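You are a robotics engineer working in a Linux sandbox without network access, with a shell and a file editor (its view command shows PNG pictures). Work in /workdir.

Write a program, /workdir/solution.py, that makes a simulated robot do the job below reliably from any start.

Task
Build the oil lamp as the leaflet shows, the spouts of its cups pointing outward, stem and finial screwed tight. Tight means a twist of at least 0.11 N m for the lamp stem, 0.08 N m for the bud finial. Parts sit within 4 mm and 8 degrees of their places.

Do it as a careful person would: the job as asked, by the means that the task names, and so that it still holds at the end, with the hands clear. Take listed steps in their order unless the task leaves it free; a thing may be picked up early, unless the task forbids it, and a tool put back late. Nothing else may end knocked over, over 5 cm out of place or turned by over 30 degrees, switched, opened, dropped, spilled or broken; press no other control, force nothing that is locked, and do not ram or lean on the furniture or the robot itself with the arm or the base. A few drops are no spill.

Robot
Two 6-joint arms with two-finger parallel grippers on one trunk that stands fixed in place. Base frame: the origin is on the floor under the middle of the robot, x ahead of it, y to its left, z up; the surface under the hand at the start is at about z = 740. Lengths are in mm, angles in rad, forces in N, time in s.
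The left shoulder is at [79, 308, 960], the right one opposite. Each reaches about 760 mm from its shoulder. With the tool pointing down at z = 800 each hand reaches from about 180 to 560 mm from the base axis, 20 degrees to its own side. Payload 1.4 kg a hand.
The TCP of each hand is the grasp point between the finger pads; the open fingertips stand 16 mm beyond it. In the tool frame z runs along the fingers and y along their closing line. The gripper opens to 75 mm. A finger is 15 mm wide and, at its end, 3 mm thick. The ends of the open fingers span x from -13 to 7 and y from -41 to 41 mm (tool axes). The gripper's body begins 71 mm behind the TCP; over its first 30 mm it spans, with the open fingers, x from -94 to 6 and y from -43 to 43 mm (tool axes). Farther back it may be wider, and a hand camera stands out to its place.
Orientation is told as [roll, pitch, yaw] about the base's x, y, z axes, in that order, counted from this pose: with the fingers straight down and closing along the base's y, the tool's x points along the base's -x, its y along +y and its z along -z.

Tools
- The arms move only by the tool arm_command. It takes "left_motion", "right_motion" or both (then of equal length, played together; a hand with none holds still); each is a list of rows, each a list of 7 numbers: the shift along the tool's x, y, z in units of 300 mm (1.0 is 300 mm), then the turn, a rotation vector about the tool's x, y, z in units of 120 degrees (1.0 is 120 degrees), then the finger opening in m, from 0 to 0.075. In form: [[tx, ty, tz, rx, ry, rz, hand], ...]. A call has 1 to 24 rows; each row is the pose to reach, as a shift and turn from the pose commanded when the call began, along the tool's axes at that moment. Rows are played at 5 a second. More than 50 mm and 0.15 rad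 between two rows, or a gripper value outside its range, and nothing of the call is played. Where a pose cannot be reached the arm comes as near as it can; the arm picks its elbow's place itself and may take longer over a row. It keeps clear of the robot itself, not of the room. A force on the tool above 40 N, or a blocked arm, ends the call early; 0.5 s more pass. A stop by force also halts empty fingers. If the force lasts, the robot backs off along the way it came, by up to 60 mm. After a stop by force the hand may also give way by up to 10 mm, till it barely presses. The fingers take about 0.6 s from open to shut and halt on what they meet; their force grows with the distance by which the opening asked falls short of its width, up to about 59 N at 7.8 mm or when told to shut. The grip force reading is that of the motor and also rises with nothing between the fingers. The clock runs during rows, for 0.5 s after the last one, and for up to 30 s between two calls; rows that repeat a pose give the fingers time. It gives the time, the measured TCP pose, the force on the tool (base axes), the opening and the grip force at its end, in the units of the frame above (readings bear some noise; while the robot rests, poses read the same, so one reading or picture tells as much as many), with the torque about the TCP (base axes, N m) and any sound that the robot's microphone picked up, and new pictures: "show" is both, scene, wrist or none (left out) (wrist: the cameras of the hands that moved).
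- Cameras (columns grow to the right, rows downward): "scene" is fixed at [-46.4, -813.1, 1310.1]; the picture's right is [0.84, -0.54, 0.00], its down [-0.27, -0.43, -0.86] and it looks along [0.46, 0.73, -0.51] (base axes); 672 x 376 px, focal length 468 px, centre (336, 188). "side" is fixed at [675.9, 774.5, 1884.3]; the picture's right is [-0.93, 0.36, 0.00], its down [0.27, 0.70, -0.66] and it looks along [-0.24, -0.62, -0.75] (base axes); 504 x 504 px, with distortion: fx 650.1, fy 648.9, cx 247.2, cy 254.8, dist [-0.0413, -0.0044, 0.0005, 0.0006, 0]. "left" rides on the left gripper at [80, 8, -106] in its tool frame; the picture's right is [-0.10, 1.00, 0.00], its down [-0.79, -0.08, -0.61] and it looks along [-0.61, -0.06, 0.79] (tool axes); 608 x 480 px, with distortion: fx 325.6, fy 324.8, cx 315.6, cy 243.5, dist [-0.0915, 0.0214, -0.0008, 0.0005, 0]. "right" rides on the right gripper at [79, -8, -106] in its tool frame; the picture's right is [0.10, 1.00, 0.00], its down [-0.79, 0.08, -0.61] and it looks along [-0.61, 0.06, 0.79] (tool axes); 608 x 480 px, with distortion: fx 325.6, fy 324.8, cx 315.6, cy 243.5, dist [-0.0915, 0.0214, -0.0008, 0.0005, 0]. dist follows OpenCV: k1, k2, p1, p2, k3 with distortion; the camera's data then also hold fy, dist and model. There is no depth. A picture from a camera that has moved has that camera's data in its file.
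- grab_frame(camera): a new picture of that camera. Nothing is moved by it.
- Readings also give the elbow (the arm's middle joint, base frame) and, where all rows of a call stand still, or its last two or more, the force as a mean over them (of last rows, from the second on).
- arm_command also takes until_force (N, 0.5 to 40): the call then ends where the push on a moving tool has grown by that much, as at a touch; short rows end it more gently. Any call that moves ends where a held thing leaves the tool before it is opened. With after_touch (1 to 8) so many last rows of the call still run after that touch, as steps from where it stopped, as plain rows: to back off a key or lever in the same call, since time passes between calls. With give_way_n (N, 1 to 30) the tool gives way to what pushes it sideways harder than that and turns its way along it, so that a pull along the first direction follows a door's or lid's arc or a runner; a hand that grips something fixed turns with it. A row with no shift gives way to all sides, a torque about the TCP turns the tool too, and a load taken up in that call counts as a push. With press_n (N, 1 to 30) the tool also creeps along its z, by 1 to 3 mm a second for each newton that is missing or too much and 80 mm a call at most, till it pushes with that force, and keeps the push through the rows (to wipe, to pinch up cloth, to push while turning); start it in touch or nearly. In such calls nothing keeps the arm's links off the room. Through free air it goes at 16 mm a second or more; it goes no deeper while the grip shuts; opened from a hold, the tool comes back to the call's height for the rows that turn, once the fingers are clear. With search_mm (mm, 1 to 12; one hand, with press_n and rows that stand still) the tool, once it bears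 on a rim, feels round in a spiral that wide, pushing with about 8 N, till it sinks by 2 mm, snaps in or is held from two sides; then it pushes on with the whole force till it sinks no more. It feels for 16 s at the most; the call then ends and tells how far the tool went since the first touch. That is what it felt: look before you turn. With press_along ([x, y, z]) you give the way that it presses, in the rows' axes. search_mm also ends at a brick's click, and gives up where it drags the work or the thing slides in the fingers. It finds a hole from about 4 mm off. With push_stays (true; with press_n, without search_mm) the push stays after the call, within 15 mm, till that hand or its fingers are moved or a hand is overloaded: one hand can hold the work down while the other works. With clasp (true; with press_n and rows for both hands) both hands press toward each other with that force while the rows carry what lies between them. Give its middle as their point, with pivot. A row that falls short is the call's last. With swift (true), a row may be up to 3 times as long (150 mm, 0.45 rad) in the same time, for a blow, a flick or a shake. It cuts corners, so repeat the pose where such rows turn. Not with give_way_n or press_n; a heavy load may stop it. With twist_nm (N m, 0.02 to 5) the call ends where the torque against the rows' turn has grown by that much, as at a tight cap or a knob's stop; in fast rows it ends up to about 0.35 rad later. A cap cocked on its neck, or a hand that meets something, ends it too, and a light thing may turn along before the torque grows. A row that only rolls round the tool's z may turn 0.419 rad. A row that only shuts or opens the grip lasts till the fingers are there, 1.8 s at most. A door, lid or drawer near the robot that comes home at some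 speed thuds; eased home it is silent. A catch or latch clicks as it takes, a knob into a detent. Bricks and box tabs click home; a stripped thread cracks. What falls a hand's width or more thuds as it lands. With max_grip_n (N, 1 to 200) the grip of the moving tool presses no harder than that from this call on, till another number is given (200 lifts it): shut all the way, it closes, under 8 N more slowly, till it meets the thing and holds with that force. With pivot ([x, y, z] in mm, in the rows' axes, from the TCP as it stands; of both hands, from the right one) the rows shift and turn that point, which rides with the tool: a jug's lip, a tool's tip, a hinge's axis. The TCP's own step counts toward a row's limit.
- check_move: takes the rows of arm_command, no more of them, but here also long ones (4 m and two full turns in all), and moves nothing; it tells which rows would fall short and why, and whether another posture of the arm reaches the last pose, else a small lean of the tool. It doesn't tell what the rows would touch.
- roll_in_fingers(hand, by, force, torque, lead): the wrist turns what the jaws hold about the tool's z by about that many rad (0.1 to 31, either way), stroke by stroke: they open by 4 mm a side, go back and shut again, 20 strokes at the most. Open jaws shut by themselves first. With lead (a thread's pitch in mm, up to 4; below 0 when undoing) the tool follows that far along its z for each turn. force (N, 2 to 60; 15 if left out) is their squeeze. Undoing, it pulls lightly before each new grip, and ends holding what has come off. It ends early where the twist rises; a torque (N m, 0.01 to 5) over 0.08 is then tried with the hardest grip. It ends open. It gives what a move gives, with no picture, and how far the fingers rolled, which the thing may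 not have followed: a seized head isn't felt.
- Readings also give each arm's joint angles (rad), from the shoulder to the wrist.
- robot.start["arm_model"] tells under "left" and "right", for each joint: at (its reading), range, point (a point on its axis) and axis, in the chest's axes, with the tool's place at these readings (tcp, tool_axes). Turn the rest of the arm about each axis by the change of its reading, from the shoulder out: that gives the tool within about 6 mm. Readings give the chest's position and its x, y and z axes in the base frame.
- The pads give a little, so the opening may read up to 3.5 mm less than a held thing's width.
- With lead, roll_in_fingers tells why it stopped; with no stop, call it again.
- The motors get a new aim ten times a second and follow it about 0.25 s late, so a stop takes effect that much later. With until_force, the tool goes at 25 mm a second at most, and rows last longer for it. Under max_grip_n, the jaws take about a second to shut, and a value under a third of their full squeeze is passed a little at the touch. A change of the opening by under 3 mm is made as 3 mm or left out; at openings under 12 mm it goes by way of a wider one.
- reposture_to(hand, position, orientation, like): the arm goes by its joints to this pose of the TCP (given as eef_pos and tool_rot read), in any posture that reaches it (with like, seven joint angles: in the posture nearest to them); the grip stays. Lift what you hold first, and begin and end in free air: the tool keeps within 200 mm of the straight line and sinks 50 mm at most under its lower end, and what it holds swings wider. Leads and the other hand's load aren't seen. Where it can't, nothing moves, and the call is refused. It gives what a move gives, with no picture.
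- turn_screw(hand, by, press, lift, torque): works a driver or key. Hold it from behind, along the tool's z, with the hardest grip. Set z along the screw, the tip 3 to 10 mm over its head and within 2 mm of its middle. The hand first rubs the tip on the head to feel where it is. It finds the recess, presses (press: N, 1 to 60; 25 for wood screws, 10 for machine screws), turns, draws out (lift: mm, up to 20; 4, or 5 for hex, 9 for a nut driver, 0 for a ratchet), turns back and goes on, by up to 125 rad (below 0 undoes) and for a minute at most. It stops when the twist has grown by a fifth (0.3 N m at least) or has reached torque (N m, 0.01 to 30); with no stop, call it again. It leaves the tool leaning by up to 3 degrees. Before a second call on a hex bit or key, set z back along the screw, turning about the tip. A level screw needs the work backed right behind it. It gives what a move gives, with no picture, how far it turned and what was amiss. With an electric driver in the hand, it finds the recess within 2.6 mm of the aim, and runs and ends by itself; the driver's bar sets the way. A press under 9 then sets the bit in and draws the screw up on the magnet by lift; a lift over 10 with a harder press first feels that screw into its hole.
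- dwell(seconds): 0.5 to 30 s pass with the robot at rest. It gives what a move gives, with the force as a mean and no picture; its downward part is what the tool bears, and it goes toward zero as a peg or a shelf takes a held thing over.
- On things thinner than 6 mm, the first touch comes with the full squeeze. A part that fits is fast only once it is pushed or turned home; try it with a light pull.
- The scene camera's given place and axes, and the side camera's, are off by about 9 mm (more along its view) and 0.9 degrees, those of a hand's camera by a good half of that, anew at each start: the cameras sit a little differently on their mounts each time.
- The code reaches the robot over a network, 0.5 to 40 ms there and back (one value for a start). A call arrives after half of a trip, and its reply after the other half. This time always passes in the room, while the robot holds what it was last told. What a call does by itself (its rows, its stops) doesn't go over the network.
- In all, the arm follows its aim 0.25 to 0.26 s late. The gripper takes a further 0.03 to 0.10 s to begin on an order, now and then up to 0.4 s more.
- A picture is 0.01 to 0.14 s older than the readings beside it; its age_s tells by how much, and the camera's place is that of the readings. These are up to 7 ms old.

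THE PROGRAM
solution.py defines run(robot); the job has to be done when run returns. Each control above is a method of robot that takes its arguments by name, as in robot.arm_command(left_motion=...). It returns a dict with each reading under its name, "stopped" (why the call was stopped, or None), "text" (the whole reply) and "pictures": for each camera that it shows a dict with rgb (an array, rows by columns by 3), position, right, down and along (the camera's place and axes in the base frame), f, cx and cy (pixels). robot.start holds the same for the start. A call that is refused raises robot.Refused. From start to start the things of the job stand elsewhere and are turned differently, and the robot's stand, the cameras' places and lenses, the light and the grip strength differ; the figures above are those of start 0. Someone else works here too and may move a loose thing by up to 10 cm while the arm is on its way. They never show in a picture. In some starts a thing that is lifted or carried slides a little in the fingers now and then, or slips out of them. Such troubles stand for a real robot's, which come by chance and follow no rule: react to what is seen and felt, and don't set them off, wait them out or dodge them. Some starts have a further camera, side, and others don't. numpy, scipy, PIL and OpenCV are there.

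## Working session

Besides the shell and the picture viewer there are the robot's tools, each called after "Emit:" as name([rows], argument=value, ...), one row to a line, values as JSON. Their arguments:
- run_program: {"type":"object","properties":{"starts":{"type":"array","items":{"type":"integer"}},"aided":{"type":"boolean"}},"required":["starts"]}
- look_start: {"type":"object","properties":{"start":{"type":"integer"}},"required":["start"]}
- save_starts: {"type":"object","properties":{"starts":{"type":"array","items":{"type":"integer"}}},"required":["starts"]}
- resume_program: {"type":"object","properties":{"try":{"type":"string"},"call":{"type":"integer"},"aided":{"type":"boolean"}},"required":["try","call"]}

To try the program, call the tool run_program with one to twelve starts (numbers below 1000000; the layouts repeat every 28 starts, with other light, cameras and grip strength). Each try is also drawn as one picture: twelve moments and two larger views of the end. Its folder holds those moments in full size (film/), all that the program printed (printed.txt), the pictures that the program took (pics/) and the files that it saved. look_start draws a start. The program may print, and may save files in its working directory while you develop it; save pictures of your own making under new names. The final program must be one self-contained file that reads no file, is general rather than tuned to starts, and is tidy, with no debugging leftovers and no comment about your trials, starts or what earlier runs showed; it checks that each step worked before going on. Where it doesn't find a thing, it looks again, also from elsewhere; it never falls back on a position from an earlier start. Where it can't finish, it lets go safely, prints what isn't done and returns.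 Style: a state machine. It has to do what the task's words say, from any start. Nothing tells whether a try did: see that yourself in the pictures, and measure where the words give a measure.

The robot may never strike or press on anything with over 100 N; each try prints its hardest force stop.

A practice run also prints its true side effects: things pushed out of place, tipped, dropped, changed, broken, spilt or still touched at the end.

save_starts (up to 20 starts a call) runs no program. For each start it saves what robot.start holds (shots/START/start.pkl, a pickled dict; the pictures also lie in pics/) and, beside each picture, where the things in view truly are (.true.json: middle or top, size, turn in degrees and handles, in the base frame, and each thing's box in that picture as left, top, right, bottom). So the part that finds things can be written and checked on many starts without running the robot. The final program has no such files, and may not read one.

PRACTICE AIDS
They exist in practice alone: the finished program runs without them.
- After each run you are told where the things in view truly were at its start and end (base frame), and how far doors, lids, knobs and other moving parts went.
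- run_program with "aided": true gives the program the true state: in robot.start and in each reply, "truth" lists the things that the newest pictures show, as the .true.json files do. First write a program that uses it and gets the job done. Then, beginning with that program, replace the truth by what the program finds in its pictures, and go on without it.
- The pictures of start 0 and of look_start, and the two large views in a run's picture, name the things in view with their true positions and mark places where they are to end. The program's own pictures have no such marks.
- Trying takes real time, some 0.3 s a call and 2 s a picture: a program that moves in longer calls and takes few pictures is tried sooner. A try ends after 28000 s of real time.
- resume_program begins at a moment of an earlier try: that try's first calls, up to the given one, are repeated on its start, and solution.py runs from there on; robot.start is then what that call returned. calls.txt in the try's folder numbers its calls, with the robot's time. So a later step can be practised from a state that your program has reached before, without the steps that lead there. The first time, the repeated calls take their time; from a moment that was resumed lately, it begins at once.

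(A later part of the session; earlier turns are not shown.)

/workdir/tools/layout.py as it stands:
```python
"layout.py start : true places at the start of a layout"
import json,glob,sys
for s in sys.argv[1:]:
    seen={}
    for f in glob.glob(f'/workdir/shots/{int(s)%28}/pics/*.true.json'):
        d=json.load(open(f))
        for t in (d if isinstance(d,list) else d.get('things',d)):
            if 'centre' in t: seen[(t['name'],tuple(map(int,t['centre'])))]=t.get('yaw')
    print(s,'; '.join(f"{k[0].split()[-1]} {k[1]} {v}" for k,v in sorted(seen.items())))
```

```bash
cd /workdir; cat src/30_vision.py; cat src/25_parts.py; cat tools/nv.py dev/ex.py | head -120
```

```text
# ---------------------------------------------------------------------------------------------
# Matching meshes to pictures
# ---------------------------------------------------------------------------------------------

Fit = namedtuple("Fit", "pose score information count")
Materials = namedtuple("Materials", "felt white metal hidden")


class View:
    """A picture with its camera model and the camera's pose."""

    def __init__(self, picture, pose=None):
        self.rgb = picture["rgb"]
        self.size = np.array(self.rgb.shape[1::-1])
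        self.focal = np.array([picture["f"], picture.get("fy", picture["f"])])
        self.middle = np.array([picture["cx"], picture["cy"]]) - 0.5
        self.dist = np.array(picture.get("dist", np.zeros(5)), float)
        axes = Rotation.from_matrix(np.c_[picture["right"], picture["down"], picture["along"]])
        self.given = frame(axes.as_matrix(), picture["position"])
        self.pose = self.given if pose is None else pose
        self.blockers = []
        self.last_row = self.size[1]
        colour = self.rgb.astype(np.float32)
        soft = cv2.GaussianBlur(colour, (0, 0), 0.7)
        self.red, self.yellow = (np.log((soft[..., k] + 10) / (soft[..., k + 1] + 10)) for k in (0, 1))
        self.light = soft[..., 1]
        yellow = np.minimum(self.yellow + 0.5 * np.clip((self.light - 205) / 30, 0, 1), 0.5)
        self.features = np.dstack([cv2.GaussianBlur(16 * np.sqrt(colour + 8), (0, 0), 0.7), 130 * yellow])

    def pixels(self, local):
        """Pixels of points given in the camera's frame."""
        depth = np.maximum(local[..., 2], 1)
        x, y = local[..., 0] / depth, local[..., 1] / depth
        k1, k2, p1, p2, k3 = self.dist
        r = np.minimum(x * x + y * y, 4)
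        gain = 1 + r * (k1 + r * (k2 + r * k3))
        return np.stack([x * gain + 2 * p1 * x * y + p2 * (r + 2 * x * x),
                         y * gain + 2 * p2 * x * y + p1 * (r + 2 * y * y)], -1) * self.focal + self.middle

    def project(self, points):
        return self.pixels(apply(inv(self.pose), points))

    def inside(self, pixels, margin=4):
        return (pixels > margin).all(-1) & (pixels < [self.size[0] - 1 - margin, self.last_row - 1 - margin]).all(-1)

    def on_plane(self, pixels, z):
        """Where the rays through these pixels meet a level plane."""
        matrix = np.r_[np.c_[np.diag(self.focal), self.middle], [Z]]
        flat = cv2.undistortPoints(np.array(pixels, float).reshape(-1, 1, 2), matrix, self.dist)[:, 0]
        rays = np.c_[flat, np.ones(len(flat))] @ self.pose[:3, :3].T
        return self.pose[:3, 3] + rays * (z - self.pose[2, 3]) / np.minimum(rays[:, 2:], -0.02)

    def silhouette(self, shapes):
        """Mask of the pixels that these (shape, pose) cover."""
        mask = np.zeros(self.light.shape, np.uint8)
        for shape, pose in shapes:
            local = apply(inv(self.pose) @ pose, shape.points)
            facing = shape.normals @ apply(inv(pose), self.pose[:3, 3]) > shape.levels
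            faces = shape.faces[facing & (local[shape.faces, 2] > 20).all(1)]
            for corners in np.round(4 * self.pixels(local)).clip(-1e5, 1e5).astype(np.int32)[faces]:
                cv2.fillConvexPoly(mask, corners, 1, shift=2)
        return mask > 0

    def materials(self):
        felt = (self.red > 0.27) & (self.yellow < 0.1) & (self.light > 35)
        yellow = self.yellow - (np.median(self.yellow[felt]) + 0.02 if felt.sum() > 5000 else 0)
        hidden = grown(self.silhouette(self.blockers), 4)
        hidden[self.last_row:] = True
        white = (self.light > 150) & (yellow < 0.13) & (self.red < 0.13)
        brass = ((yellow > 0.33) | (yellow - self.red > 0.15) & (yellow > 0.2)) & (self.light > 40)
        metal = grown(grown(brass | (self.light > 190) & (self.red < 0.1), 2), -2)
        return Materials(*(mask & ~hidden for mask in (felt, white, metal)), hidden)

    def ground_of(self, mask, z, stride=3):
        """Points on a level plane that the mask's pixels show."""
        pixels = np.argwhere(mask[::stride, ::stride])[:, ::-1] * stride
        return self.on_plane(pixels, z) if len(pixels) else np.zeros((0, 3))

    def sample(self, mask, points):
        """The mask's values where these points show; False outside the picture."""
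        pixels = self.project(points)
        columns, rows = np.round(pixels.clip(0, self.size - 1)).astype(int).T
        return mask[rows, columns] & self.inside(pixels)


def grown(mask, pixels):
    disc = cv2.getStructuringElement(cv2.MORPH_ELLIPSE, (2 * abs(pixels) + 1,) * 2)
    return (cv2.dilate if pixels > 0 else cv2.erode)(mask.astype(np.uint8), disc) > 0


def blobs(mask, least):
    """The mask's connected pieces of at least so many pixels, the largest first."""
    _, labels, stats, _ = cv2.connectedComponentsWithStats(mask.astype(np.uint8))
    return [labels == k + 1 for k in np.argsort(-stats[1:, 4]) if stats[k + 1, 4] >= least]


class Contour:
    """The edges that a view should show of a shape, or of a rigid group of (shape, pose), and those it does show."""

    def __init__(self, view, body, pose, others=(), spacing=3):
        self.view, self.local = view, inv(view.pose) @ pose
        members = [(body, np.eye(4))] if isinstance(body, Shape) else body
        eye = inv(self.local)[:3, 3]
        outlines = [(place, *shape.outline(apply(inv(place), eye), spacing / view.focal[0])) for shape, place in members]
        points = np.concatenate([apply(place, points) for place, points, _, _ in outlines])
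        along = np.concatenate([along @ place[:3, :3].T for place, _, along, _ in outlines])
        outward = np.concatenate([outward @ place[:3, :3].T for place, _, _, outward in outlines])
        seen = apply(self.local, points)
        keep = (seen[:, 2] > 20) & view.inside(view.pixels(seen))
        for shape, place in [*members, *((other, inv(pose) @ place) for other, place in [*view.blockers, *others])]:
            back = inv(place)
            keep[keep] = ~shape.hides(apply(back, eye), apply(back, points[keep]))
        if len(members) == 1: self.src = (members[0][0].src[0][keep], members[0][0].src[1][keep])  #DEV
        self.points, self.seen = points[keep], seen[keep]
        self.pixels = view.pixels(self.seen)
        self.normals = unit(self.motion(along[keep])) @ [[0, -1], [1, 0]]
        side = (self.motion(outward[keep]) * self.normals).sum(1)
        self.normals[side < 0] *= -1
        self.rim = (side != 0) & members[0][0].brass

    def __len__(self):
        return len(self.points)

    def motion(self, directions):
        return (self.view.pixels(self.seen + 0.01 * directions @ self.local[:3, :3].T) - self.pixels) / 0.01

    def jacobian(self):
        """Pixels across the edge for each unit of a small step of the shape."""
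        slide = np.stack([(self.motion(axis) * self.normals).sum(1) for axis in (X, Y, Z)], 1)
        return np.c_[slide, np.cross(self.points, slide)]

    def edges(self, reach):
        """Offsets and weights of the picture's edges across the contour; brass ending counts most."""
        offsets = np.arange(-reach - 0.5, reach + 0.75, 0.5)
        grid = self.pixels[:, None] + offsets[:, None] * self.normals[:, None]
        sideways = (self.normals @ [[0, 1], [-1, 0]])[:, None]
        values = sum(cv2.remap(self.view.features, (grid + k * sideways).astype(np.float32), None,
                               cv2.INTER_LINEAR, borderMode=cv2.BORDER_REPLICATE) for k in (-1.2, 0, 1.2)) / 3
        slope = values[:, 2:] - values[:, :-2]
        fading = np.maximum(-slope[..., 3], 0) * self.rim[:, None]
        strength = np.hypot(norm(slope[..., :3]), fading)
        a, b, c, fading = strength[:, :-2], strength[:, 1:-1], strength[:, 2:], fading[:, 1:-1]
        peak = (b > a) & (b >= c)
        offsets = offsets[2:-2] + 0.25 * peak * (a - c) / np.minimum(a - 2 * b + c, -1e-6)
        plain = np.where(self.rim[:, None], 0.6, 1)
        weights = peak * b * b / (b * b + 100) * (plain + (1 - plain) * fading ** 2 / (fading ** 2 + 64))
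        best = np.argsort(-weights, 1)[:, :max(4, int(0.8 * reach))]
        return np.take_along_axis(offsets, best, 1), np.take_along_axis(weights, best, 1)


def nearest_edges(offsets, weights, guess, blur):
    """Expected offset of each contour point, and how far it can be trusted."""
    likely = weights * np.exp(-0.5 * ((offsets - guess[:, None]) / blur) ** 2)
    total = likely.sum(1)
    trust = total / (total + 0.15) * np.minimum(2 * likely.max(1) + 0.2, 1)
    return (likely * offsets).sum(1) / (total + 1e-9), 0.3 * trust / blur ** 2


def agreement(offsets, weights, guess=0, blur=0.8):
    return (weights * np.exp(-0.5 * ((offsets - np.reshape(guess, (-1, 1))) / blur) ** 2)).max(1)


def search(contour, modes):
    """Best mix of the modes for a contour, by a swarm that narrows step by step."""
    effect = contour.jacobian() @ modes
    reach = float(np.clip(np.ceil(2.5 * norm(effect).max()), 5, 45))
    offsets, weights = (part.astype(np.float32) for part in contour.edges(reach))
    grid = np.arange(-reach, reach + 0.1, 0.25, dtype=np.float32)
    rows = np.arange(len(effect), dtype=np.int32) * len(grid)
    size = modes.shape[1]
    shake = np.linalg.cholesky(np.linalg.inv(effect.T @ effect / len(effect) + 4 * np.eye(size)))
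    swarm = RNG.normal(size=(min(3000, 40 * 3 ** size), size))
    for blur, keep, children in ((2.0, 80, 10), (1.4, 50, 10), (1.0, 25, 14), (0.8, 8, 25), (0.7, 1, 0)):
        table = (weights[..., None] * np.exp(-0.5 * ((offsets[..., None] - grid) / blur) ** 2)).max(1)
        table[:, [0, -1]] = 0
        for spread in (0.5, 0.35):
            moved = swarm.astype(np.float32) @ effect.T.astype(np.float32)
            cells = np.clip((moved + reach) * 4 + 0.5, 0, len(grid) - 1).astype(np.int32) + rows
            merit = table.ravel()[cells].mean(1) - 0.004 * (swarm ** 2).sum(1)
            swarm = swarm[np.argsort(-merit)[:keep]]
            jitter = RNG.normal(size=(len(swarm) * children, size)) @ shake.T * blur * spread
            swarm = np.concatenate([swarm, np.repeat(swarm, children, 0) + jitter])
    return swarm[0]


def fit(view, body, guess, modes, others=(), searches=1):
    """Pose of a body near a guess, where modes (see freedom) tell how far off the guess may be."""
    mix = np.zeros(modes.shape[1])
    for attempt in range(searches):
        contour = Contour(view, body, guess @ nudge(modes @ mix), others, 4)
        if len(contour) >= 10:
            mix += search(contour, modes / 2 ** attempt) / 2 ** attempt
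    for blur in (1.2, 0.9, 0.7):
        contour = Contour(view, body, guess @ nudge(modes @ mix), others)
        if len(contour) < 10:
            return Fit(guess, 0.0, np.zeros((6, 6)), 0)
        offsets, weights = contour.edges(4)
        jacobian = contour.jacobian()
        effect, change = jacobian @ modes, np.zeros(len(mix))
        for _ in range(6):
            wanted, trust = nearest_edges(offsets, weights, effect @ change, blur)
            change = np.linalg.solve((effect.T * trust) @ effect + np.eye(len(mix)), effect.T @ (trust * wanted) - mix)
        mix += change
    score = agreement(offsets, weights, effect @ change).mean()
    return Fit(guess @ nudge(modes @ mix), score, (jacobian.T * trust) @ jacobian, len(contour))



def overlay(view, points, spacing, poses, evidence, blob):
    """Slides the outline of points, in each pose, to where it covers the most evidence round a blob.

    Gives the poses, moved level, and the evidence that each covers.
    """
    middles = apply(poses, points.mean(0))
    cell = 1.25 * spacing * view.focal[0] / apply(inv(view.pose), middles[0])[2]
    pixels, centres = view.project(apply(poses, points)), view.project(middles)
    reach = int(abs(pixels - centres[:, None]).max() / cell) + 1
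    field = np.pad(cv2.resize(evidence, None, fx=1 / cell, fy=1 / cell, interpolation=cv2.INTER_AREA), reach + 2)
    left, top, width, height = (np.array(cv2.boundingRect(blob.astype(np.uint8))) / cell).astype(int)
    field = field[top:top + height + 2 * reach + 5, left:left + width + 2 * reach + 5]
    moved, merits = [], []
    for pose, middle, cells in zip(poses, middles, np.round((pixels - centres[:, None]) / cell).astype(int) + reach):
        outline = np.zeros((2 * reach + 1,) * 2, np.float32)
        outline[cells[:, 1], cells[:, 0]] = 1
        _, merit, _, place = cv2.minMaxLoc(cv2.matchTemplate(field, outline, cv2.TM_CCORR))
        moved.append(shift(view.on_plane((np.add(place, [left, top]) - 1.5) * cell, middle[2])[0] - middle) @ pose)
        merits.append(merit * cell ** 2)
    return np.array(moved), np.array(merits)

# ---------------------------------------------------------------------------------------------
# The lamp's parts and the gripper
# ---------------------------------------------------------------------------------------------

TABLE, BOARD = 740.0, 749.0
HUB_TOP, SLOT_RADIUS, STUD_TOP = 78.2, 19.5, 113.0
PEG_AT, PAN_TOP, PEG_TOP = 72.3, 5.6, 14.2
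SLOTS = np.arange(5) * 72 * DEG
ON_PEG = shift(PEG_AT, 0, PAN_TOP - 0.6)

# Sections of a finger: z, front x, back x, thickness, and how far it stands back from the pad.
FINGER = np.array([(-61.85, 6.04, -90, 21.7, 4.2), (-47.1, 6.67, -61.1, 19.4, 2.95), (-10.7, 6.11, -29.75, 6.65, 1.05),
                   (2.77, 6.48, -16.46, 4.95, 0), (16, 6.24, -4.38, 2.77, 0)])


def base_shape():
    body = lathe([(0, 0), (62, 0), (62, 8.9), (21, 26), (12.5, 40), (12.5, 42), (15.8, 45), (15.8, 48), (12, 52),
                  (12, 61.2), (30, 61.2), (30, HUB_TOP), (11, HUB_TOP), (11, 86.8), (3.1, 86.8),
                  (3.1, STUD_TOP), (0, STUD_TOP)], 48)
    mouths = [apply(spin(angle), rectangle(14.85, 25.05, 4.12, HUB_TOP + 0.01)) for angle in SLOTS]
    return Shape([body], [(mouth[i - 1], mouth[i]) for mouth in mouths for i in range(4)], crease=60)


def arm_shape():
    """The origin is where the tenon meets the shoulder, and x runs out to the peg."""
    bar = ribbon([(-4.7, 4.1), (7.5, 4.1), (10.5, 4.1), (13.6, 3.9), (16.7, 2.9), (19.4, 1), (21.3, -1.3), (23, -4),
                  (24.8, -7), (27.3, -10.7), (30.4, -14.2), (34.2, -17.2), (38.5, -19.1), (43, -20), (47.8, -20.2),
                  (52.5, -19.6), (57, -18.2), (61.2, -16.2), (64.9, -13.3), (68.2, -9.7), (70.6, -5.9),
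                  (71.6, -2.5), (71.6, 3.6)], 8.15, 8.15)
    scroll = lathe([(4.2, -4.1), (7.6, -4.1), (7.6, 4.1), (4.2, 4.1), (4.2, -4.1)], 20)
    return Shape([bar, (apply(shift(47.3, 0, -10) @ turn(X * np.pi / 2), scroll[0]), scroll[1]),
                  lathe([(0, 1.6), (5, 1.6), (11, 3.6), (11, PAN_TOP), (0, PAN_TOP)], 24, (PEG_AT, 0, 0)),
                  block(PEG_AT - 3.25, PEG_AT + 3.25, 3.25, PAN_TOP, PEG_TOP), block(-4.7, 4.9, 3.9, -15.5, 0.5)])


def cup_shape():
    """The spout points along x."""
    angles = np.r_[np.arange(-40, 40, 5), np.arange(40, 320, 10)] * DEG
    spout = 7.5 * np.exp(-(wrap(angles) / (17.6 * DEG)) ** 2)
    profile = [(0.01, 0, 0), (10.75, 0, 0), (10.75, 8.2, 0), (20.25, 18.1, 0.36), (21, 27, 1), (19.3, 27, 1),
               (18.55, 19.1, 0.36), (14, 15, 0), (0.01, 15, 0)]
    return Shape([loft([(r + part * spout)[:, None] * toward(angles) + z * Z for r, z, part in profile])])


def finger_shape(opening):
    points, faces = loft([np.array([[back, 0, z], [front, 0, z], [front, thick, z], [back, min(thick, 6), z]])
                          + Y * (opening / 2 + relief) for z, front, back, thick, relief in FINGER], cap=True)
    return Shape([(points, faces), (points * [1, -1, 1], faces[:, ::-1])], crease=60, brass=False)


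BASE, ARM, CUP = base_shape(), arm_shape(), cup_shape()
COLLAR = Shape([lathe([(4.3, 0), (26.2, 0), (26.2, 2.7), (12.9, 5.4), (12.2, 16), (4.3, 16), (4.3, 0)])])
DISH = Shape([lathe([(3.25, 0), (24, 0), (42, 10.7), (42, 12.6), (25, 2.9), (9.4, 2.9), (9, 24), (3.25, 24),
                     (3.25, 0)], 48)])
STEM = Shape([lathe([(0, 0), (12.9, 0), (12.9, 14.1), (8, 17.7), (11.8, 28), (11.8, 30.3), (6.9, 46.1), (6.8, 51.1),
                     (10.9, 54), (10.9, 57.2), (2.6, 57.2), (2.6, 88.8), (1.8, 89.7), (0, 89.7)], 24)])
FINIAL = Shape([lathe([(0, 0), (11, 0), (11, 10.9), (6.4, 13.2), (6.4, 14.6), (10.8, 22.3), (10.8, 25.2), (0.3, 43),
                       (0, 43)], 24)])
# The room that the finished lamp takes above its foot, however it is turned.
CROWN = Shape([lathe([(12, 54), (75, 54), (103, 80), (120, 111), (71, 111), (71, 92), (26, 92), (13, 103), (13, 160),
                      (42, 172), (9, 184), (0, 193)])])

"nv.py run cols scale crop|auto|all idx... : draw noted views"
import sys,glob; sys.path.insert(0,'/workdir/dev')
from ex import *
import lamp
V=notes(sys.argv[1]); cols=int(sys.argv[2]); sc=float(sys.argv[3]); crop=sys.argv[4] if sys.argv[4] in('auto','all') else list(map(int,sys.argv[4].split(',')))
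idx=[k for a in sys.argv[5:] for k in (range(*map(int,a.split(':'))) if ':' in a else [int(a)])] or range(len(V))
ims=[]
for i in idx:
    if i>=len(V): continue
    v=V[i](); ims.append(label(draw(v,[(getattr(lamp,n),M) for n,M in v.d['items'] if n],sc,crop,3),f"{i} {v.d['tag']}"))
tile(ims,cols)
"helpers for aided experiments"
from dv import *
def P(p,yaw=0,tilt=0,az=None):
    az=yaw if az is None else az
    return shift(p)@turn(-tilt*DEG*toward(np.array((az+90)*DEG)))@spin(yaw*DEG)@DOWN
def tr(o,name): return [t for t in o.get('truth') or [] if name in t['name']]
def aim_at(h,target,dist,yaw,tilt,az=None):
    R=P([0,0,0],yaw,tilt,az); c=R@h.mount()
    return shift(np.array(target)-c[:3,3]-dist*unit(c[:3,2]-0.25*c[:3,1]))@R
def goto(h,M,hold=2):
    q,r=h.joints_for(M)
    if r<0.0: raise Interrupted(f'unreachable {M[:3,3]}')
    h.sync(); h.follow(q[None],hold=hold)
def finger_fit(h,v):
    b=v.blockers; v.blockers=[]
    f=fit(v,b[0][0],v.tool,freedom([4,4,6],.6*DEG,h.mount()),searches=2); v.blockers=b
    return (h,inv(v.pose)@f.pose,whitening(f.information,freedom(.3,.2*DEG))),f.score
def base_pose(p): return shift(p[0],p[1],BOARD)@spin(p[2])
def fmt(M): s=step_of(M); return f'{s[:3]} {s[3:]/DEG}'
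def quick_cal(h,place,n=10):
    S=[];F=[];places=[np.array(place,float)]; c=np.array([*place[:2],800]); az=heading(c-h.shoulder)/DEG; rng=np.random.default_rng(0); k=0
    while len(S)<n and k<300:
        k+=1; M=aim_at(h,c,rng.uniform(230,300),az+rng.uniform(-100,100),rng.uniform(-8,25),az+rng.uniform(-60,60))
        if h.joints_for(M)[1]<0.05 or M[2,3]<895: continue
        goto(h,M); v=h.look()
        if len(F)<3:
            f,sc=finger_fit(h,v); F.append(f); print('finger',sc,fmt(inv(h.given_mount)@inv(f[1])))
            places=calibrate([h],S,F,places); h.locate(v)
        g=base_pose(places[0]); w=1 if len(S)>2 else 3
        f=fit(v,BASE,g,freedom(4*w,1*DEG*w,shift(0,0,50)),searches=2); print('base',f.score,f.count,fmt(inv(g)@f.pose))
        if f.score>0.4:
            S.append((h,0,v.joints,inv(v.pose)@f.pose,whitening(f.information,freedom(.5,.15*DEG,inv(f.pose)@v.tool))))
            t=time.time(); places=calibrate([h],S,F,places)
    print('errors',h.errors[:6]/DEG,h.errors[6:9],h.errors[9:]/DEG,places,time.time()-t)
    return places[0]
def setup(robot,cal,start=27):
    now=robot.start; robot.start=pickle.load(open(f'/workdir/shots/{start}/start.pkl','rb'))
    h=Hand(robot,'left'); h.other=Hand(robot,'right'); robot.start=now; h.reply=h.other.reply=now
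    h.errors,p,_,_=pickle.load(open(cal,'rb')); h.aim=h.joints
    h.asked=h.reading('opening') if h.reading('gripper_force')<8 else 0
    return h,p
LOG=[]
def keep(v,tag,**kw):
    LOG.append(dict(tag=tag,pic=dict(rgb=v.rgb,f=v.focal[0],fy=v.focal[1],cx=v.middle[0]+.5,cy=v.middle[1]+.5,dist=v.dist,right=v.given[:3,0],down=v.given[:3,1],along=v.given[:3,2],position=v.given[:3,3]),pose=v.pose,tool=v.tool,opening=v.opening,**kw))
    pickle.dump(LOG,open('views.pkl','wb'))
def views(f):
    V=[]
    for d in pickle.load(open(f,'rb')):
        v=View(d['pic'],d['pose']); v.tool=d['tool']; v.opening=d['opening']; v.last_row=345; v.blockers=[(finger_shape(v.opening),v.tool)]; v.d=d; V.append(v)
    return V
def settle(h,M,n=4,tol=0.7):
    for i in range(n):
        e=step_of(inv(M)@h.tool); print('   settle',e[:3],e[3:]/DEG)
        if norm(e[:3])<tol and norm(e[3:])<0.012: break
        if i==n-1: break
        d=h.joints_for(M)[0]-h.joints; off=h.aim-h.joints
        lead=np.where(abs(d)>0.003,np.where(off*np.sign(d)>0.8*h.DRAG,off,np.sign(d)*h.DRAG*0.9),off-d)
        h.play((h.joints+d+lead)[None],1)
def show(o,h,tag=''): print(tag,{k:v for k,v in o.items() if k not in('text','pictures','truth') and not k.startswith(('left','right','chest'))},'tool',h.tool[:3,3],'F',o['left_contact_force'],o['left_moment'],'open',o['left_opening'],o['left_gripper_force'])
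class Rig:
    def __init__(s,h,B,shape,H,name,seat):
        s.h,s.B,s.shape,s.H,s.name,s.seat=h,B,shape,H,name,seat; s.extra=[]
    def see(s,tag=None,hs=.4):
        h=s.h; v=h.look(); o=[(sh,s.B@M) for sh,M in s.extra]
        f=fit(v,BASE,s.B,freedom(2,[.3*DEG,.3*DEG,1.5*DEG],shift(0,0,70)),[(s.shape,v.tool@s.H)]+o); s.B=f.pose
        g=fit(v,s.shape,v.tool@s.H,freedom(hs,1*DEG),[(BASE,s.B)]+o); s.H=inv(v.tool)@g.pose
        e=step_of(inv(s.B@s.seat)@g.pose)
        if tag: keep(v,tag,items=[(s.name,g.pose),('BASE',s.B)]); print(f'  {tag} sc {f.score:.2f} {g.score:.2f} rel',e[:3],e[3:]/DEG,'H',s.H[:3,3],'B',s.B[:3,3],round(heading(s.B[:3,0])/DEG,1))
        return e
    def goal(s,d,yaw=0): return s.B@s.seat@shift(d)@spin(yaw*DEG)@inv(s.H)
def tipjac(h,tip):
    q=h.joints; T0=h.tool; J=h.kinematics.jacobian(q+h.deviation(q)); w=T0[:3,:3]@J[3:]; v=T0[:3,:3]@J[:3]+np.cross(w.T,tip-T0[:3,3]).T
    return v,w
BREAK=np.array([.007,.026,.016,.0125,.011,.0125])
def align(g,tip,depth,off=(0,0),tol=.45,yaw=True,n=8,say=True):
    h=g.h; extra=np.zeros(6); last=None; log=[]
    rest=h.joints; h.play(rest[None],0)
    for i in range(n):
        g.see(); Pp=h.tool@g.H; S=g.B@g.seat; t=apply(Pp,tip); m=apply(S,np.add(tip,[*off,depth])); v,w=tipjac(h,t)
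        ya=step_of(S@inv(Pp))[5] if yaw else 0
        x=np.linalg.solve(np.r_[v,w[2:]][:,[1,3,4,5]],np.r_[m-t,ya]); height=t[2]-m[2]
        err=(v[:,3:5]@x[1:3])[:2]; log.append(f'({err[0]:.1f},{err[1]:.1f},{ya/DEG:.1f},h{height:.1f})')
        if norm(err)<tol and abs(ya)<1*DEG or i==n-1: break
        d=np.r_[0,0,0,x[1:]]; d[abs(d)<[1,1,1,.0013,.0013,.008]]=0
        if last is not None:
            stuck=(last*d>0)&(abs(d)>.6*abs(last)); extra[stuck]+=.002; extra[last*d<0]=np.maximum(extra[last*d<0]-.001,-.003)
        last=d; q=h.joints; q[:3]=rest[:3]
        h.play(np.array([q+d+np.sign(d)*(BREAK+extra)]*2+[q+d]),0)
    if say: print('  align',*log)
    return height,v
def lower(g,height,v,by=3):
    h=g.h; a=h.aim.copy(); s=-np.sign(v[2,1]); q=h.joints
    aims=np.tile(a,(4,1)); aims[:,1]=q[1]+s*np.linspace(.015,.02+(height+by)/abs(v[2,1]),4)
    h.play(aims,1)
def body_room(M):
    W=apply(M,np.array([[0,0,0],[-20,0,-45],[-44,0,-90],[-44,0,-166],[-44,0,-230],[87,0,-116]])); r=np.array([7,35,50,24,5,-8])
    d=np.stack([W[...,0]-174,W[...,2]-880],-1); box=norm(np.maximum(d,0))+np.minimum(d.max(-1),0)-r
    sh=np.hypot(norm(abs(W[...,:2])-[60,300]),np.maximum(W[...,2]-993,0))-r-70
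    return np.minimum(box,sh).min(-1)
def notes(run):
    import glob
    f=open((glob.glob(f'/workdir/runs/{run}*')+glob.glob(f'/workdir/mock/{run}'))[0]+'/notes.pkl','rb'); out=[]
    def mk(d):
        v=View({**d['pic'],'rgb':cv2.imdecode(d['pic']['jpg'],1)},d['pose']); v.tool=d['tool']; v.joints=d['joints']; v.opening=d['opening']; v.last_row=345; v.blockers=[(finger_shape(v.opening),v.tool)]; v.d=d; return v
    while True:
        try: d=pickle.load(f)
        except EOFError: return out
        out.append(lambda d=d: mk(d))
def bench27(robot,cls):
```

```bash
cd /workdir; cat src/80_states.py
```

```text
# ---------------------------------------------------------------------------------------------
# The job
# ---------------------------------------------------------------------------------------------

HARD = 3.0
PATIENCE = 24


class Builder(Fitting):
    """The state machine. Each state is a method that does its step, checks it, and gives the next state."""

    def __init__(self, robot):
        super().__init__(robot)
        self.troubles = (Interrupted, robot.Refused)
        self.grasp = self.fitting = self.angle = self.lost_at = None
        self.direct = self.cleared = False
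        self.best_progress = self.attempts = self.refits = 0

    def run(self):
        state = self.survey
        while state:
            note("STATE", None, [], state.__name__)  #DEV
            try:
                state = state()
            except self.troubles as trouble:
                print(f"{state.__name__}: {trouble}")
                self.attempts += 2
                state = self.recover
            if state and self.attempts > PATIENCE:
                state = self.give_up

    @property
    def holder(self):
        return next((hand for hand in self.hands if hand.part), None)

    def slack_screw(self):
        return next((part for part in self.bench.fitted if part.kind.thread and not part.tight), None)

    def next_kind(self):
        return next((kind for kind in LEAFLET_ORDER if self.bench.free_seats(kind)), None)

    def loose_of(self, kind):
        return [part for part in self.bench.loose if part.kind is kind]

    def all_picks(self, parts, bench):
        return np.array([self.pick_efforts(part, bench.obstacles(part)) for part in parts])

    def lamp_turns(self):
        """The angles by which the lamp may be turned, the least first, each with its cost."""
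        steps = range(-18, 0) if self.bench.fitted_of(STEMS) else [*range(-10, 0), *range(1, 11)]
        return [(step * 18 * DEG, 0.8 + 0.1 * abs(step)) for step in sorted(steps, key=abs)]

    def way_to_uncover(self, parts, cost):
        """Whether turning the lamp, or drawing it away, would free one of these parts; sets the angle and the site."""
        bench = self.bench
        away = min(((bench.lamp.middle - part.middle) * [1, 1, 0] for part in parts), key=norm)
        if norm(away) > 170 or self.attempts < 2:
            return False
        then, self.angle = min((self.all_picks(parts, bench.turned(angle)).min() + bother, angle)
                               for angle, bother in self.lamp_turns()[:8])
        note("uncover", None, [], cost, then, self.angle / DEG, away)  #DEV
        if then > 2 * HARD:
            sites = bench.lamp.pose[:3, 3] + 25 * toward(heading(away) + np.array([0, 45, -45, 80, -80]) * DEG)
            bench.site = sites[bench.on_board(sites, 55).argmax()]
        return then < cost or not np.isfinite(cost)

    def choose_site(self):
        """Chooses where to build: where the lamp stands, unless a place nearby is much easier to reach."""
        bench = self.bench
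        here = standing(place_of(bench.lamp.pose))[:3, 3]
        spots = apply(bench.board, np.mgrid[-90:91:10, -300:61:10, :1].reshape(3, -1).T)
        spots = np.r_[[here], spots[norm(spots - (bench.board @ RACK_SEATS[0])[:3, 3]) > 150]]
        near, far = np.sort([norm((spots - hand.shoulder)[:, :2]) for hand in self.hands], 0)
        racker = min(self.hands, key=lambda hand: norm((bench.board @ RACK[1])[:3, 3] - hand.shoulder))
        costs = (np.maximum(norm((spots - racker.shoulder)[:, :2]) - 390, 0) / 100) ** 2 + (np.maximum(near - 400, 0) / 100) ** 2
        costs += (np.clip(far - 430, 0, 150) / 150) ** 2 + (np.maximum(330 - spots[:, 0], 0) / 30) ** 2
        costs += norm(spots - here) / 350 + 1.0 * (norm(spots - here) > 0)
        costs += sum(0.4 * (norm((spots - part.middle)[:, :2]) < 135) for part in bench.loose if part.kind is not ARMS)
        bench.site = spots[costs.argmin() if not bench.fitted else 0]
        note("site", None, [], here, bench.site, costs[0], costs.min())  #DEV

    # States

    def survey(self):
        """Finds the base, calibrates both arms on it, and maps the bench."""
        first = self.find_lamp()
        self.places = self.places or [place_of(self.bench.lamp.pose)]
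        for hand in sorted(self.hands, key=lambda hand: hand is not first):
            self.calibrate_hand(hand, 7)
        if not any(hand.calibrated for hand in self.hands):
            raise Interrupted("the base shows too badly to calibrate an arm on it")
        self.map_furniture()
        self.explore()
        self.choose_site()
        return self.choose

    def search(self):
        """Looks for the parts whose places are not known."""
        self.explore(self.lost_at)
        self.lost_at = None
        lacking = [kind.name for kind in LEAFLET_ORDER if self.missing(kind) > 0]
        if lacking:
            print("not found:", ", ".join(lacking))
            self.attempts += 6
        return self.choose

    def choose(self):
        """Decides what the leaflet asks for next, and how to go about it."""
        progress = len(self.bench.fitted) + sum(part.tight for part in self.bench.fitted)
        self.attempts += 1
        if progress > self.best_progress:
            self.best_progress, self.attempts, self.vain_looks = progress, 0, []
        kind = self.next_kind()
        if self.slack_screw():
            return self.tighten
        if not kind:
            return self.inspect
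        if not self.loose_of(kind) or self.lost_at is not None:
            return self.search
        return self.plan if self.cleared else self.clear

    def clear(self):
        """Picks out a part that could hardly be taken from under the lamp's arms later."""
        bench = self.bench
        for part in sorted(bench.loose, key=lambda part: norm(part.middle - bench.site)):
            if part.kind is not ARMS and norm(part.middle - bench.site) < 240:
                now, later = (self.pick_efforts(part, bench.obstacles(part, later=later)) for later in (False, True))
                if later.min() > now.min() + 1:
                    self.fitting = self.fitting_efforts(part.kind, bench).min(-1).clip(max=20)
                    onward = self.roadmap(part, self.fitting)[2].clip(max=40)
                    self.grasp, self.direct = self.best_grasp([part], (now + onward[..., None])[None]), False
                    note("clear", None, [], part.kind.name, part.middle, now.min(), later.min(), self.grasp.cost)  #DEV
                    self.attempts -= 1
                    return self.pick
        self.cleared, self.angle = True, 0
        return self.turn if norm(bench.site - bench.lamp.pose[:3, 3]) > 30 else self.choose

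    def plan(self):
        """Picks a part and a grasp, and weighs turning the lamp or laying the part elsewhere first."""
        kind, bench = self.next_kind(), self.bench
        parts = self.loose_of(kind)
        picks, fitting = self.all_picks(parts, bench), self.fitting_efforts(kind, bench)
        if picks.min() > HARD and self.way_to_uncover(parts, picks.min()):
            return self.turn
        self.grasp, self.direct, self.angle = self.best_grasp(parts, picks + fitting), True, 0
        cost, best_fitting = self.grasp.cost, fitting
        for angle, bother in self.lamp_turns() if kind.count > 1 and np.isfinite(picks.min()) else []:
            if cost > bother + kind.hold_costs.min() + 0.3:
                fitted = self.fitting_efforts(kind, bench.turned(angle)) + bother
                best_fitting = np.minimum(best_fitting, fitted)
                if (picks + fitted).min() < cost:
                    cost, self.angle = (picks + fitted).min(), angle
        self.fitting = best_fitting.min(-1)
        if cost > DETOUR + self.fitting.min() + 0.5:
            onward = self.roadmap(parts[picks.min((1, 2, 3)).argmin()], self.fitting)[2]
            detour = self.best_grasp(parts, picks + onward[..., None])
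            if detour.cost < cost:
                cost, self.grasp, self.direct, self.angle = detour.cost, detour, False, 0
        for part in parts if kind.waist and cost > HARD else []:
            for skew in (self.skew_grasp(part, hand) for hand in self.hands):
                if skew.cost + DETOUR + self.fitting.min() + 1 < cost:
                    cost, self.grasp, self.direct, self.angle = skew.cost + DETOUR + self.fitting.min() + 1, skew, False, 0
        note("plan", None, [], kind.name, self.grasp.part.middle, self.grasp.hand.name, self.direct, self.angle / DEG, cost, picks.min(), fitting.min(), self.grasp.skew)  #DEV
        if not np.isfinite(cost):
            self.lost_at = parts[0].middle
            bench.loose.remove(parts[0])
            raise Interrupted(f"no hand can take the {kind.name} as it lies")
        return self.turn if self.angle else self.pick

    def turn(self):
        self.move_lamp(self.angle)
        return self.choose

    def pick(self):
        """Looks at the part from close by, and takes it if it lies as planned."""
        grasp = self.grasp
        self.lost_at, planned = grasp.part.middle, self.tool_for(grasp)
        self.vain_looks.append((self.tool_for(grasp, 30) @ grasp.hand.mount())[:3, 3])
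        part = self.examine(self.approach(grasp), grasp.part)
        tools = np.array([planned, part.pose @ grasp.pose])
        self.lost_at, change = None, step_of(inv(tools[0]) @ tools[1])
        before, now = effort(grasp.hand, tools, grasp.opening, self.bench.obstacles(part))
        moved = norm(change[:3]) > 16 or norm(change[3:]) > 12 * DEG
        if part.kind is not grasp.part.kind or moved or now > before + 2.5 and self.attempts < 6:
            note("replan", None, [], change, before, now)  #DEV
            self.vain_looks.pop()
            return self.choose
        grasp = grasp._replace(part=part)
        self.close_on(grasp)
        self.lift(grasp)
        self.vain_looks.pop()
        self.refits = 0
        return self.mount if self.direct else self.lay_down

    def lay_down(self):
        self.direct = False
        self.set_down(self.holder, self.fitting)
        return self.choose

    def mount(self):
        """Puts the held part in its seat."""
        hand = self.holder
        part = hand.part
        cost, seat, roll = self.best_seat(hand)
        note("seat", None, [], part.kind.name, hand.name, seat, cost, roll / DEG, lean_of(self.over(hand, seat, 0, roll) @ DOWN) / DEG)  #DEV
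        self.refits += 1
        if not np.isfinite(cost) or self.refits > 2:
            return self.lay_down
        self.insert(hand, seat, roll)
        part.seat = seat
        part.pose = inv(self.bench.lamp.pose) @ self.bench.seat_pose(part.kind, seat) @ shift(0, 0, part.kind.thread)
        self.bench.fitted.append(part)
        self.leave(hand, part)
        return self.choose

    def tighten(self):
        self.screw(self.slack_screw())
        return self.choose

    def inspect(self):
        """Looks the finished lamp over, and takes the hands away."""
        self.check_lamp(min(self.hands, key=lambda hand: hand in self.away))
        for hand in self.hands:
            self.park(hand)
        print("The lamp is built.")

    def recover(self):
        """Gets the working hand clear, and looks again at the lamp."""
        hand = self.holder or min(self.hands, key=lambda hand: hand in self.away)
        self.withdraw(hand)
        if self.bench.site is None:
            return self.survey
        self.check_lamp(hand)
        if hand.part:
            return self.mount if self.direct else self.lay_down
        return self.choose

    def give_up(self):
        """Puts down what is held, takes the hands away and tells what is not done."""
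        for hand in sorted(self.hands, key=lambda hand: not hand.part):
            with contextlib.suppress(*self.troubles):
                self.withdraw(hand)
                if hand.part:
                    self.set_down(hand, self.fitting)
            with contextlib.suppress(*self.troubles):
                self.park(hand)
        undone = [f"{len(self.bench.free_seats(kind))} x {kind.name} not fitted"
                  for kind in LEAFLET_ORDER if self.bench.free_seats(kind)]
        undone += [f"{part.kind.name} not tight" for part in [self.slack_screw()] if part]
        print("Not done:", "; ".join(undone) or "the last look at the lamp")
        self.attempts = 0

    # Recovery

    def withdraw(self, hand):
        """Backs a hand off from whatever it was doing, and notices if it has lost its part."""
        if hand.part and hand.grip(0) < 0.5 * hand.width:
            print(f"the {hand.part.kind.name} has fallen")
            self.lost_at, hand.part = hand.tool[:3, 3], None
        with contextlib.suppress(Interrupted):
            if hand.part:
                hand.sync()
                hand.line(shift(0, 0, hand.part.kind.depth + 10) @ hand.tool, 6, touching=True)
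            elif self.bench.obstacles().clearance(hand.tool, hand_balls(hand)) < 15:
                self.let_go(hand)

    def check_lamp(self, hand):
        """Finds the lamp anew, and makes sure from two sides that the parts on it are in their seats."""
        bench, views = self.bench, []
        for yaws in ((-45, -25, 0), (45, 25)):
            tools = self.outlooks(hand, apply(bench.lamp.pose, 90 * Z), (220, 260, 300, 350), yaws, (0, 12, 24, 36), 930)
            if len(tools):
                distance = norm((tools @ hand.mount())[:, :3, 3] - bench.lamp.middle)
                views.append(self.look_from(hand, tools[np.argmin(hand.strain(tools) + distance / 200)]))
                try:
                    self.see_lamp(views[-1], 6, (0, -12, 12))
                except Interrupted:
                    self.find_lamp(hand)
                    self.choose_site()
                    self.cleared, views = False, []
        last = bench.fitted[-1].kind if bench.fitted else None
        for part in [part for part in bench.fitted if part.kind in (last, CUPS) and not part.tight]:
            if views and not self.sits(part, views):
                self.lost_at = bench.pose_of(part)[:3, 3]
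                self.unseat(views[-1], part)


def run(robot):
    Builder(robot).run()
```

```bash
cd /workdir; python tools/layout.py 43; python tools/layout.py 54; python tools/nv.py 037_start43 3 1 all 291 304 317 330 340 353; grep -n "dish" runs/037_start43/out.txt | head -60 | cut -c1-220
```

```text
43 finial (479, -101, 760) -37.0; arm (504, 216, 780) 0.0; arm (504, 258, 780) 0.0; arm (504, 300, 780) 0.0; arm (504, 342, 780) 0.0; arm (504, 384, 780) 0.0; stem (392, 248, 760) 73.0; collar (599, 38, 757) 73.0; cup (305, -346, 753) -146.0; cup (340, -24, 762) 92.0; cup (434, -322, 762) -81.0; cup (469, -188, 762) 127.0; cup (601, -155, 762) 170.0; base (475, 50, 805) -90.0; board (465, 50, 762) -90.0; dish (635, -272, 758) -120.0
54 paperweight (520, 625, 748) 100.0; finial (497, -253, 760) 168.0; arm (554, 166, 780) 0.0; arm (554, 208, 780) 0.0; arm (554, 250, 780) 0.0; arm (554, 292, 780) 0.0; arm (554, 334, 780) 0.0; stem (379, 172, 760) 54.0; collar (468, 181, 757) 87.0; cup (374, 42, 762) 145.0; cup (416, -389, 753) 22.0; cup (635, -97, 762) 17.0; cup (686, -355, 758) -149.0; cup (704, -191, 756) -89.0; case (430, 625, 749) 90.0; dish (509, -155, 761) 34.0
31:15s part#18 dish 0.18 [ 666.57 -278.03  752.58] 0.66 179.48 3789.21
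36:16s part#22 dish 0.43 [ 628.77 -272.63  755.48] 17.93 177.40 3350.76
684:95s plan dish [ 628.77 -272.63  755.48] right False 0.00 2.45 0.01 0.19 0.00
686:96s examine#290 dish 0.38 [ 5.29 -1.58 -3.19][ 0.45 -2.26 -0.12]
687:98s anew#291 dish 0.37 [ 622.07 -270.83  754.88] 20.45
688:pick: the dish is not where it was
704:103s part#299 dish 0.19 [ 673.13 -274.55  753.  ] 0.20 179.28 3814.85
706:103s part#301 dish 0.42 [ 629.57 -272.74  754.93] 17.66 176.90 3504.53
710:103s plan dish [ 629.57 -272.74  754.93] right False 0.00 2.80 0.40 0.18 0.00
712:103s examine#303 dish 0.02 [-2.3 -0.68 1.72][-0.17 -0.97 -0.7 ]
713:106s anew#304 dish 0.15 [ 597.03 -295.63  765.57] 21.23
714:pick: the dish is not where it was
730:110s part#312 dish 0.19 [ 645.02 -277.31  750.49] 0.59 -179.46 3307.53
732:110s part#314 dish 0.42 [ 629.79 -273.12  755.26] 17.85 177.13 3485.75
736:110s plan dish [ 629.79 -273.12  755.26] right False 0.00 3.43 1.02 0.18 0.00
738:110s examine#316 dish 0.01 [-3.07 -0.04 1.54][-0.46 -0.07 -1.07]
739:113s anew#317 dish 0.14 [ 589.31 -277.73  766.21] 18.57
740:pick: the dish is not where it was
756:116s part#325 dish 0.18 [ 706.49 -280.73  750.69] 0.57 178.72 4658.67
758:116s part#327 dish 0.46 [ 623.48 -273.13  751.92] 22.35 -178.69 4107.96
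762:117s plan dish [ 623.48 -273.13  751.92] right False 0.00 4.33 1.93 0.18 0.00
764:117s examine#329 dish 0.43 [0.34 1.05 0.83][1.04 0.85 0.91]
765:119s anew#330 dish 0.36 [ 617.51 -277.12  758.39] 21.51
766:119s refind#331 dish 0.43 287 [-1.25 -3.6  0.39][0.29 0.36 0.07]
769:pick: the fingers missed the dish
785:122s plan dish [ 624.42 -270.26  752.81] right False 0.00 4.03 1.63 0.18 0.00
787:122s examine#339 dish 0.36 [-2.82 -0.28 1.83][-0.36 0.77 -1.52]
788:124s anew#340 dish 0.25 [ 617.94 -265.54  763.3 ] 20.89
789:pick: the dish is not where it was
805:128s part#348 dish 0.22 [ 663.22 -271.92  751.34] 3.01 -179.67 3523.45
807:128s part#350 dish 0.44 [ 631.38 -272.01  755.5 ] 17.54 179.92 3587.08
811:129s plan dish [ 631.38 -272.01  755.5 ] right False 0.00 4.25 1.85 0.18 0.00
813:129s examine#352 dish 0.37 [ 3.27 -2.44 -0.97][ 0.13 -1.32 -0.72]
814:130s anew#353 dish 0.36 [ 627.3  -269.03  756.18] 18.94
815:pick: the dish is not where it was
831:134s part#361 dish 0.31 [ 644.65 -272.19  751.11] 15.12 176.34 3386.87
833:134s part#363 dish 0.42 [ 632.76 -272.06  754.54] 16.77 177.52 3533.09
837:135s plan dish [ 632.76 -272.06  754.54] right False 0.00 4.42 2.02 0.18 0.00
839:135s examine#365 dish 0.01 [-3.19 -2.83 1.64][-0.1  2.08 -0.07]
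841:pick: the dish is not where it was
843:Not done: 1 x dish not fitted; 1 x finial not fitted
```

View /workdir/tmp/a.png

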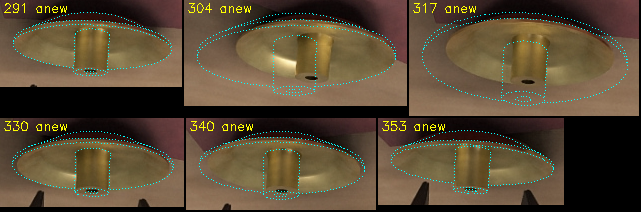

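```bash
cd /workdir; python tools/nv.py 037_start43 2 3 all 22 290 329 331 303 365; cp tmp/a.png tmp/b.png;  python tools/nv.py 037_start43 3 1 0,0,608,480 22 290 303; cat dev/dv.py | head -60
```

```text
import sys,pickle,inspect,os,time,json
sys.path.insert(0,'/workdir/tools')
from lamp import *
np.set_printoptions(precision=2,suppress=True,linewidth=200)
COL=[(255,255,0),(0,255,0),(255,0,255),(255,80,0),(0,160,255)]
def draw(view,items,sc=3,crop=None,px=2):
    im=cv2.resize(view.rgb[:,:,::-1],None,fx=sc,fy=sc,interpolation=cv2.INTER_CUBIC); U=[]
    for k,(shape,M) in enumerate(items):
        uv=Contour(view,shape,M,[o for j,o in enumerate(items) if j!=k],px).pixels; U.append(uv)
        for u in (uv+0.5)*sc-0.5: im[int(round(u[1])),int(round(u[0]))]=COL[k%5]
    if isinstance(crop,str):
        u=U[0] if crop=='auto' else np.concatenate(U)
        crop=[*np.maximum(u.min(0)-12,0).astype(int),*(u.max(0)+12).astype(int)] if len(u) else None
    if crop is not None: im=im[int(crop[1]*sc):int(crop[3]*sc),int(crop[0]*sc):int(crop[2]*sc)]
    return im
def label(im,t):
    im=im.copy(); cv2.putText(im,str(t),(3,12),0,0.42,(0,255,255)); return im
def tile(ims,cols,out='/workdir/tmp/a.png'):
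    rows=[]
    for i in range(0,len(ims),cols):
        h=max(x.shape[0] for x in ims[i:i+cols]); rows.append(np.hstack([cv2.copyMakeBorder(x,0,h-x.shape[0]+2,0,2,0) for x in ims[i:i+cols]]))
    w=max(r.shape[1] for r in rows); cv2.imwrite(out,np.vstack([cv2.copyMakeBorder(r,0,0,0,w-r.shape[1],0) for r in rows]))
def slab(view,M,x0,x1,z0,z1,sc=8,face=True,y=0,gain=1.0):
    if face: M=M@spin(heading(apply(inv(M),view.pose[:3,3]))+np.pi/2)
    A,B=np.meshgrid(np.arange(x0,x1,1/sc),np.arange(z1,z0,-1/sc))
    uv=view.project(apply(M,np.stack([A,0*A+y,B],-1)))
    im=np.clip(cv2.remap(view.rgb[:,:,::-1],uv.astype(np.float32),None,cv2.INTER_CUBIC)*float(gain),0,255).astype(np.uint8)
    for x in range(int(np.ceil(x0/5))*5,int(x1),5):
        for z in range(int(np.ceil(z0/5))*5,int(z1),5):
            cv2.circle(im,(int((x-x0)*sc),int((z1-z)*sc)),1,(255,255,0) if x%10==0 and z%10==0 else (255,0,0),-1)
            if x==int(np.ceil(x0/5))*5 and z%10==0: cv2.putText(im,str(z),(0,int((z1-z)*sc)+4),0,0.4,(0,255,255))
        if x%10==0: cv2.putText(im,str(x),(int((x-x0)*sc)-8,im.shape[0]-4),0,0.4,(0,255,255))
    return im
def refine(build,par,views,poses,fixed=(),sigs=(2,1.5,1,1,0.8,0.7,0.7),others=None,sd=2,prior=(30,30,30,.3,.3,.3),quiet=False):
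    par=dict(par); names=[k for k in par if k not in fixed]; poses=list(poses); p0=np.array([par[k] for k in names],float); m=len(names)
    for sig in sigs:
        S=build(**par); dS=[build(**{**par,k:par[k]+0.01}) for k in names]
        dV=np.array([(d.points-S.points)/0.01 for d in dS]); dL=np.array([(d.lines-S.lines)/0.01 for d in dS]); rows=[]
        for i,(v,M) in enumerate(zip(views,poses)):
            c=Contour(v,S,M,others[i] if others else (),2); k,u=c.src
            seg=np.zeros((m,len(k),2,3)); seg[:,k>=0]=dV[:,S.edges[k[k>=0]]]
            if (k<0).any(): seg[:,k<0]=dL[:,-1-k[k<0]]
            dP=seg[:,:,0]*(1-u[:,None])+seg[:,:,1]*u[:,None]; J=c.jacobian()
            rows.append((np.c_[(dP*J[None,:,:3]).sum(2).T,J],*c.edges(2.5*sig+2)))
        x=np.zeros(m+6*len(views)); cur=np.array([par[k] for k in names],float)
        for it in range(5):
            A=np.diag(np.r_[np.ones(m)/sd**2,np.tile(1/np.array(prior,float)**2,len(views))]); b=np.zeros(len(x)); b[:m]=(p0-cur)/sd**2; sc=[]
            for i,(J,pos,w) in enumerate(rows):
                ix=np.r_[:m,m+6*i:m+6*i+6]; r=J@x[ix]; d,k=nearest_edges(pos,w,r,sig)
                A[np.ix_(ix,ix)]+=(J.T*k)@J; b[ix]+=J.T@(k*d); sc.append(agreement(pos,w,r).mean())
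            x=np.linalg.solve(A,b)
        for j,k in enumerate(names): par[k]=par[k]+x[j]
        poses=[M@nudge(x[m+6*i:m+6*i+6]) for i,M in enumerate(poses)]
    if not quiet: print('scores',np.array(sc)); print(', '.join(f'{k}={par[k]:.2f}' for k in par)); print('sd',np.sqrt(np.diag(np.linalg.inv(A)))[:m])
    return par,poses
def load(f):
    V=[]
    for o in pickle.load(open(f,'rb')):
        (h,p),=o['pictures'].items(); v=View(p); v.o=o; v.hand=h; V.append(v)
    return V
```

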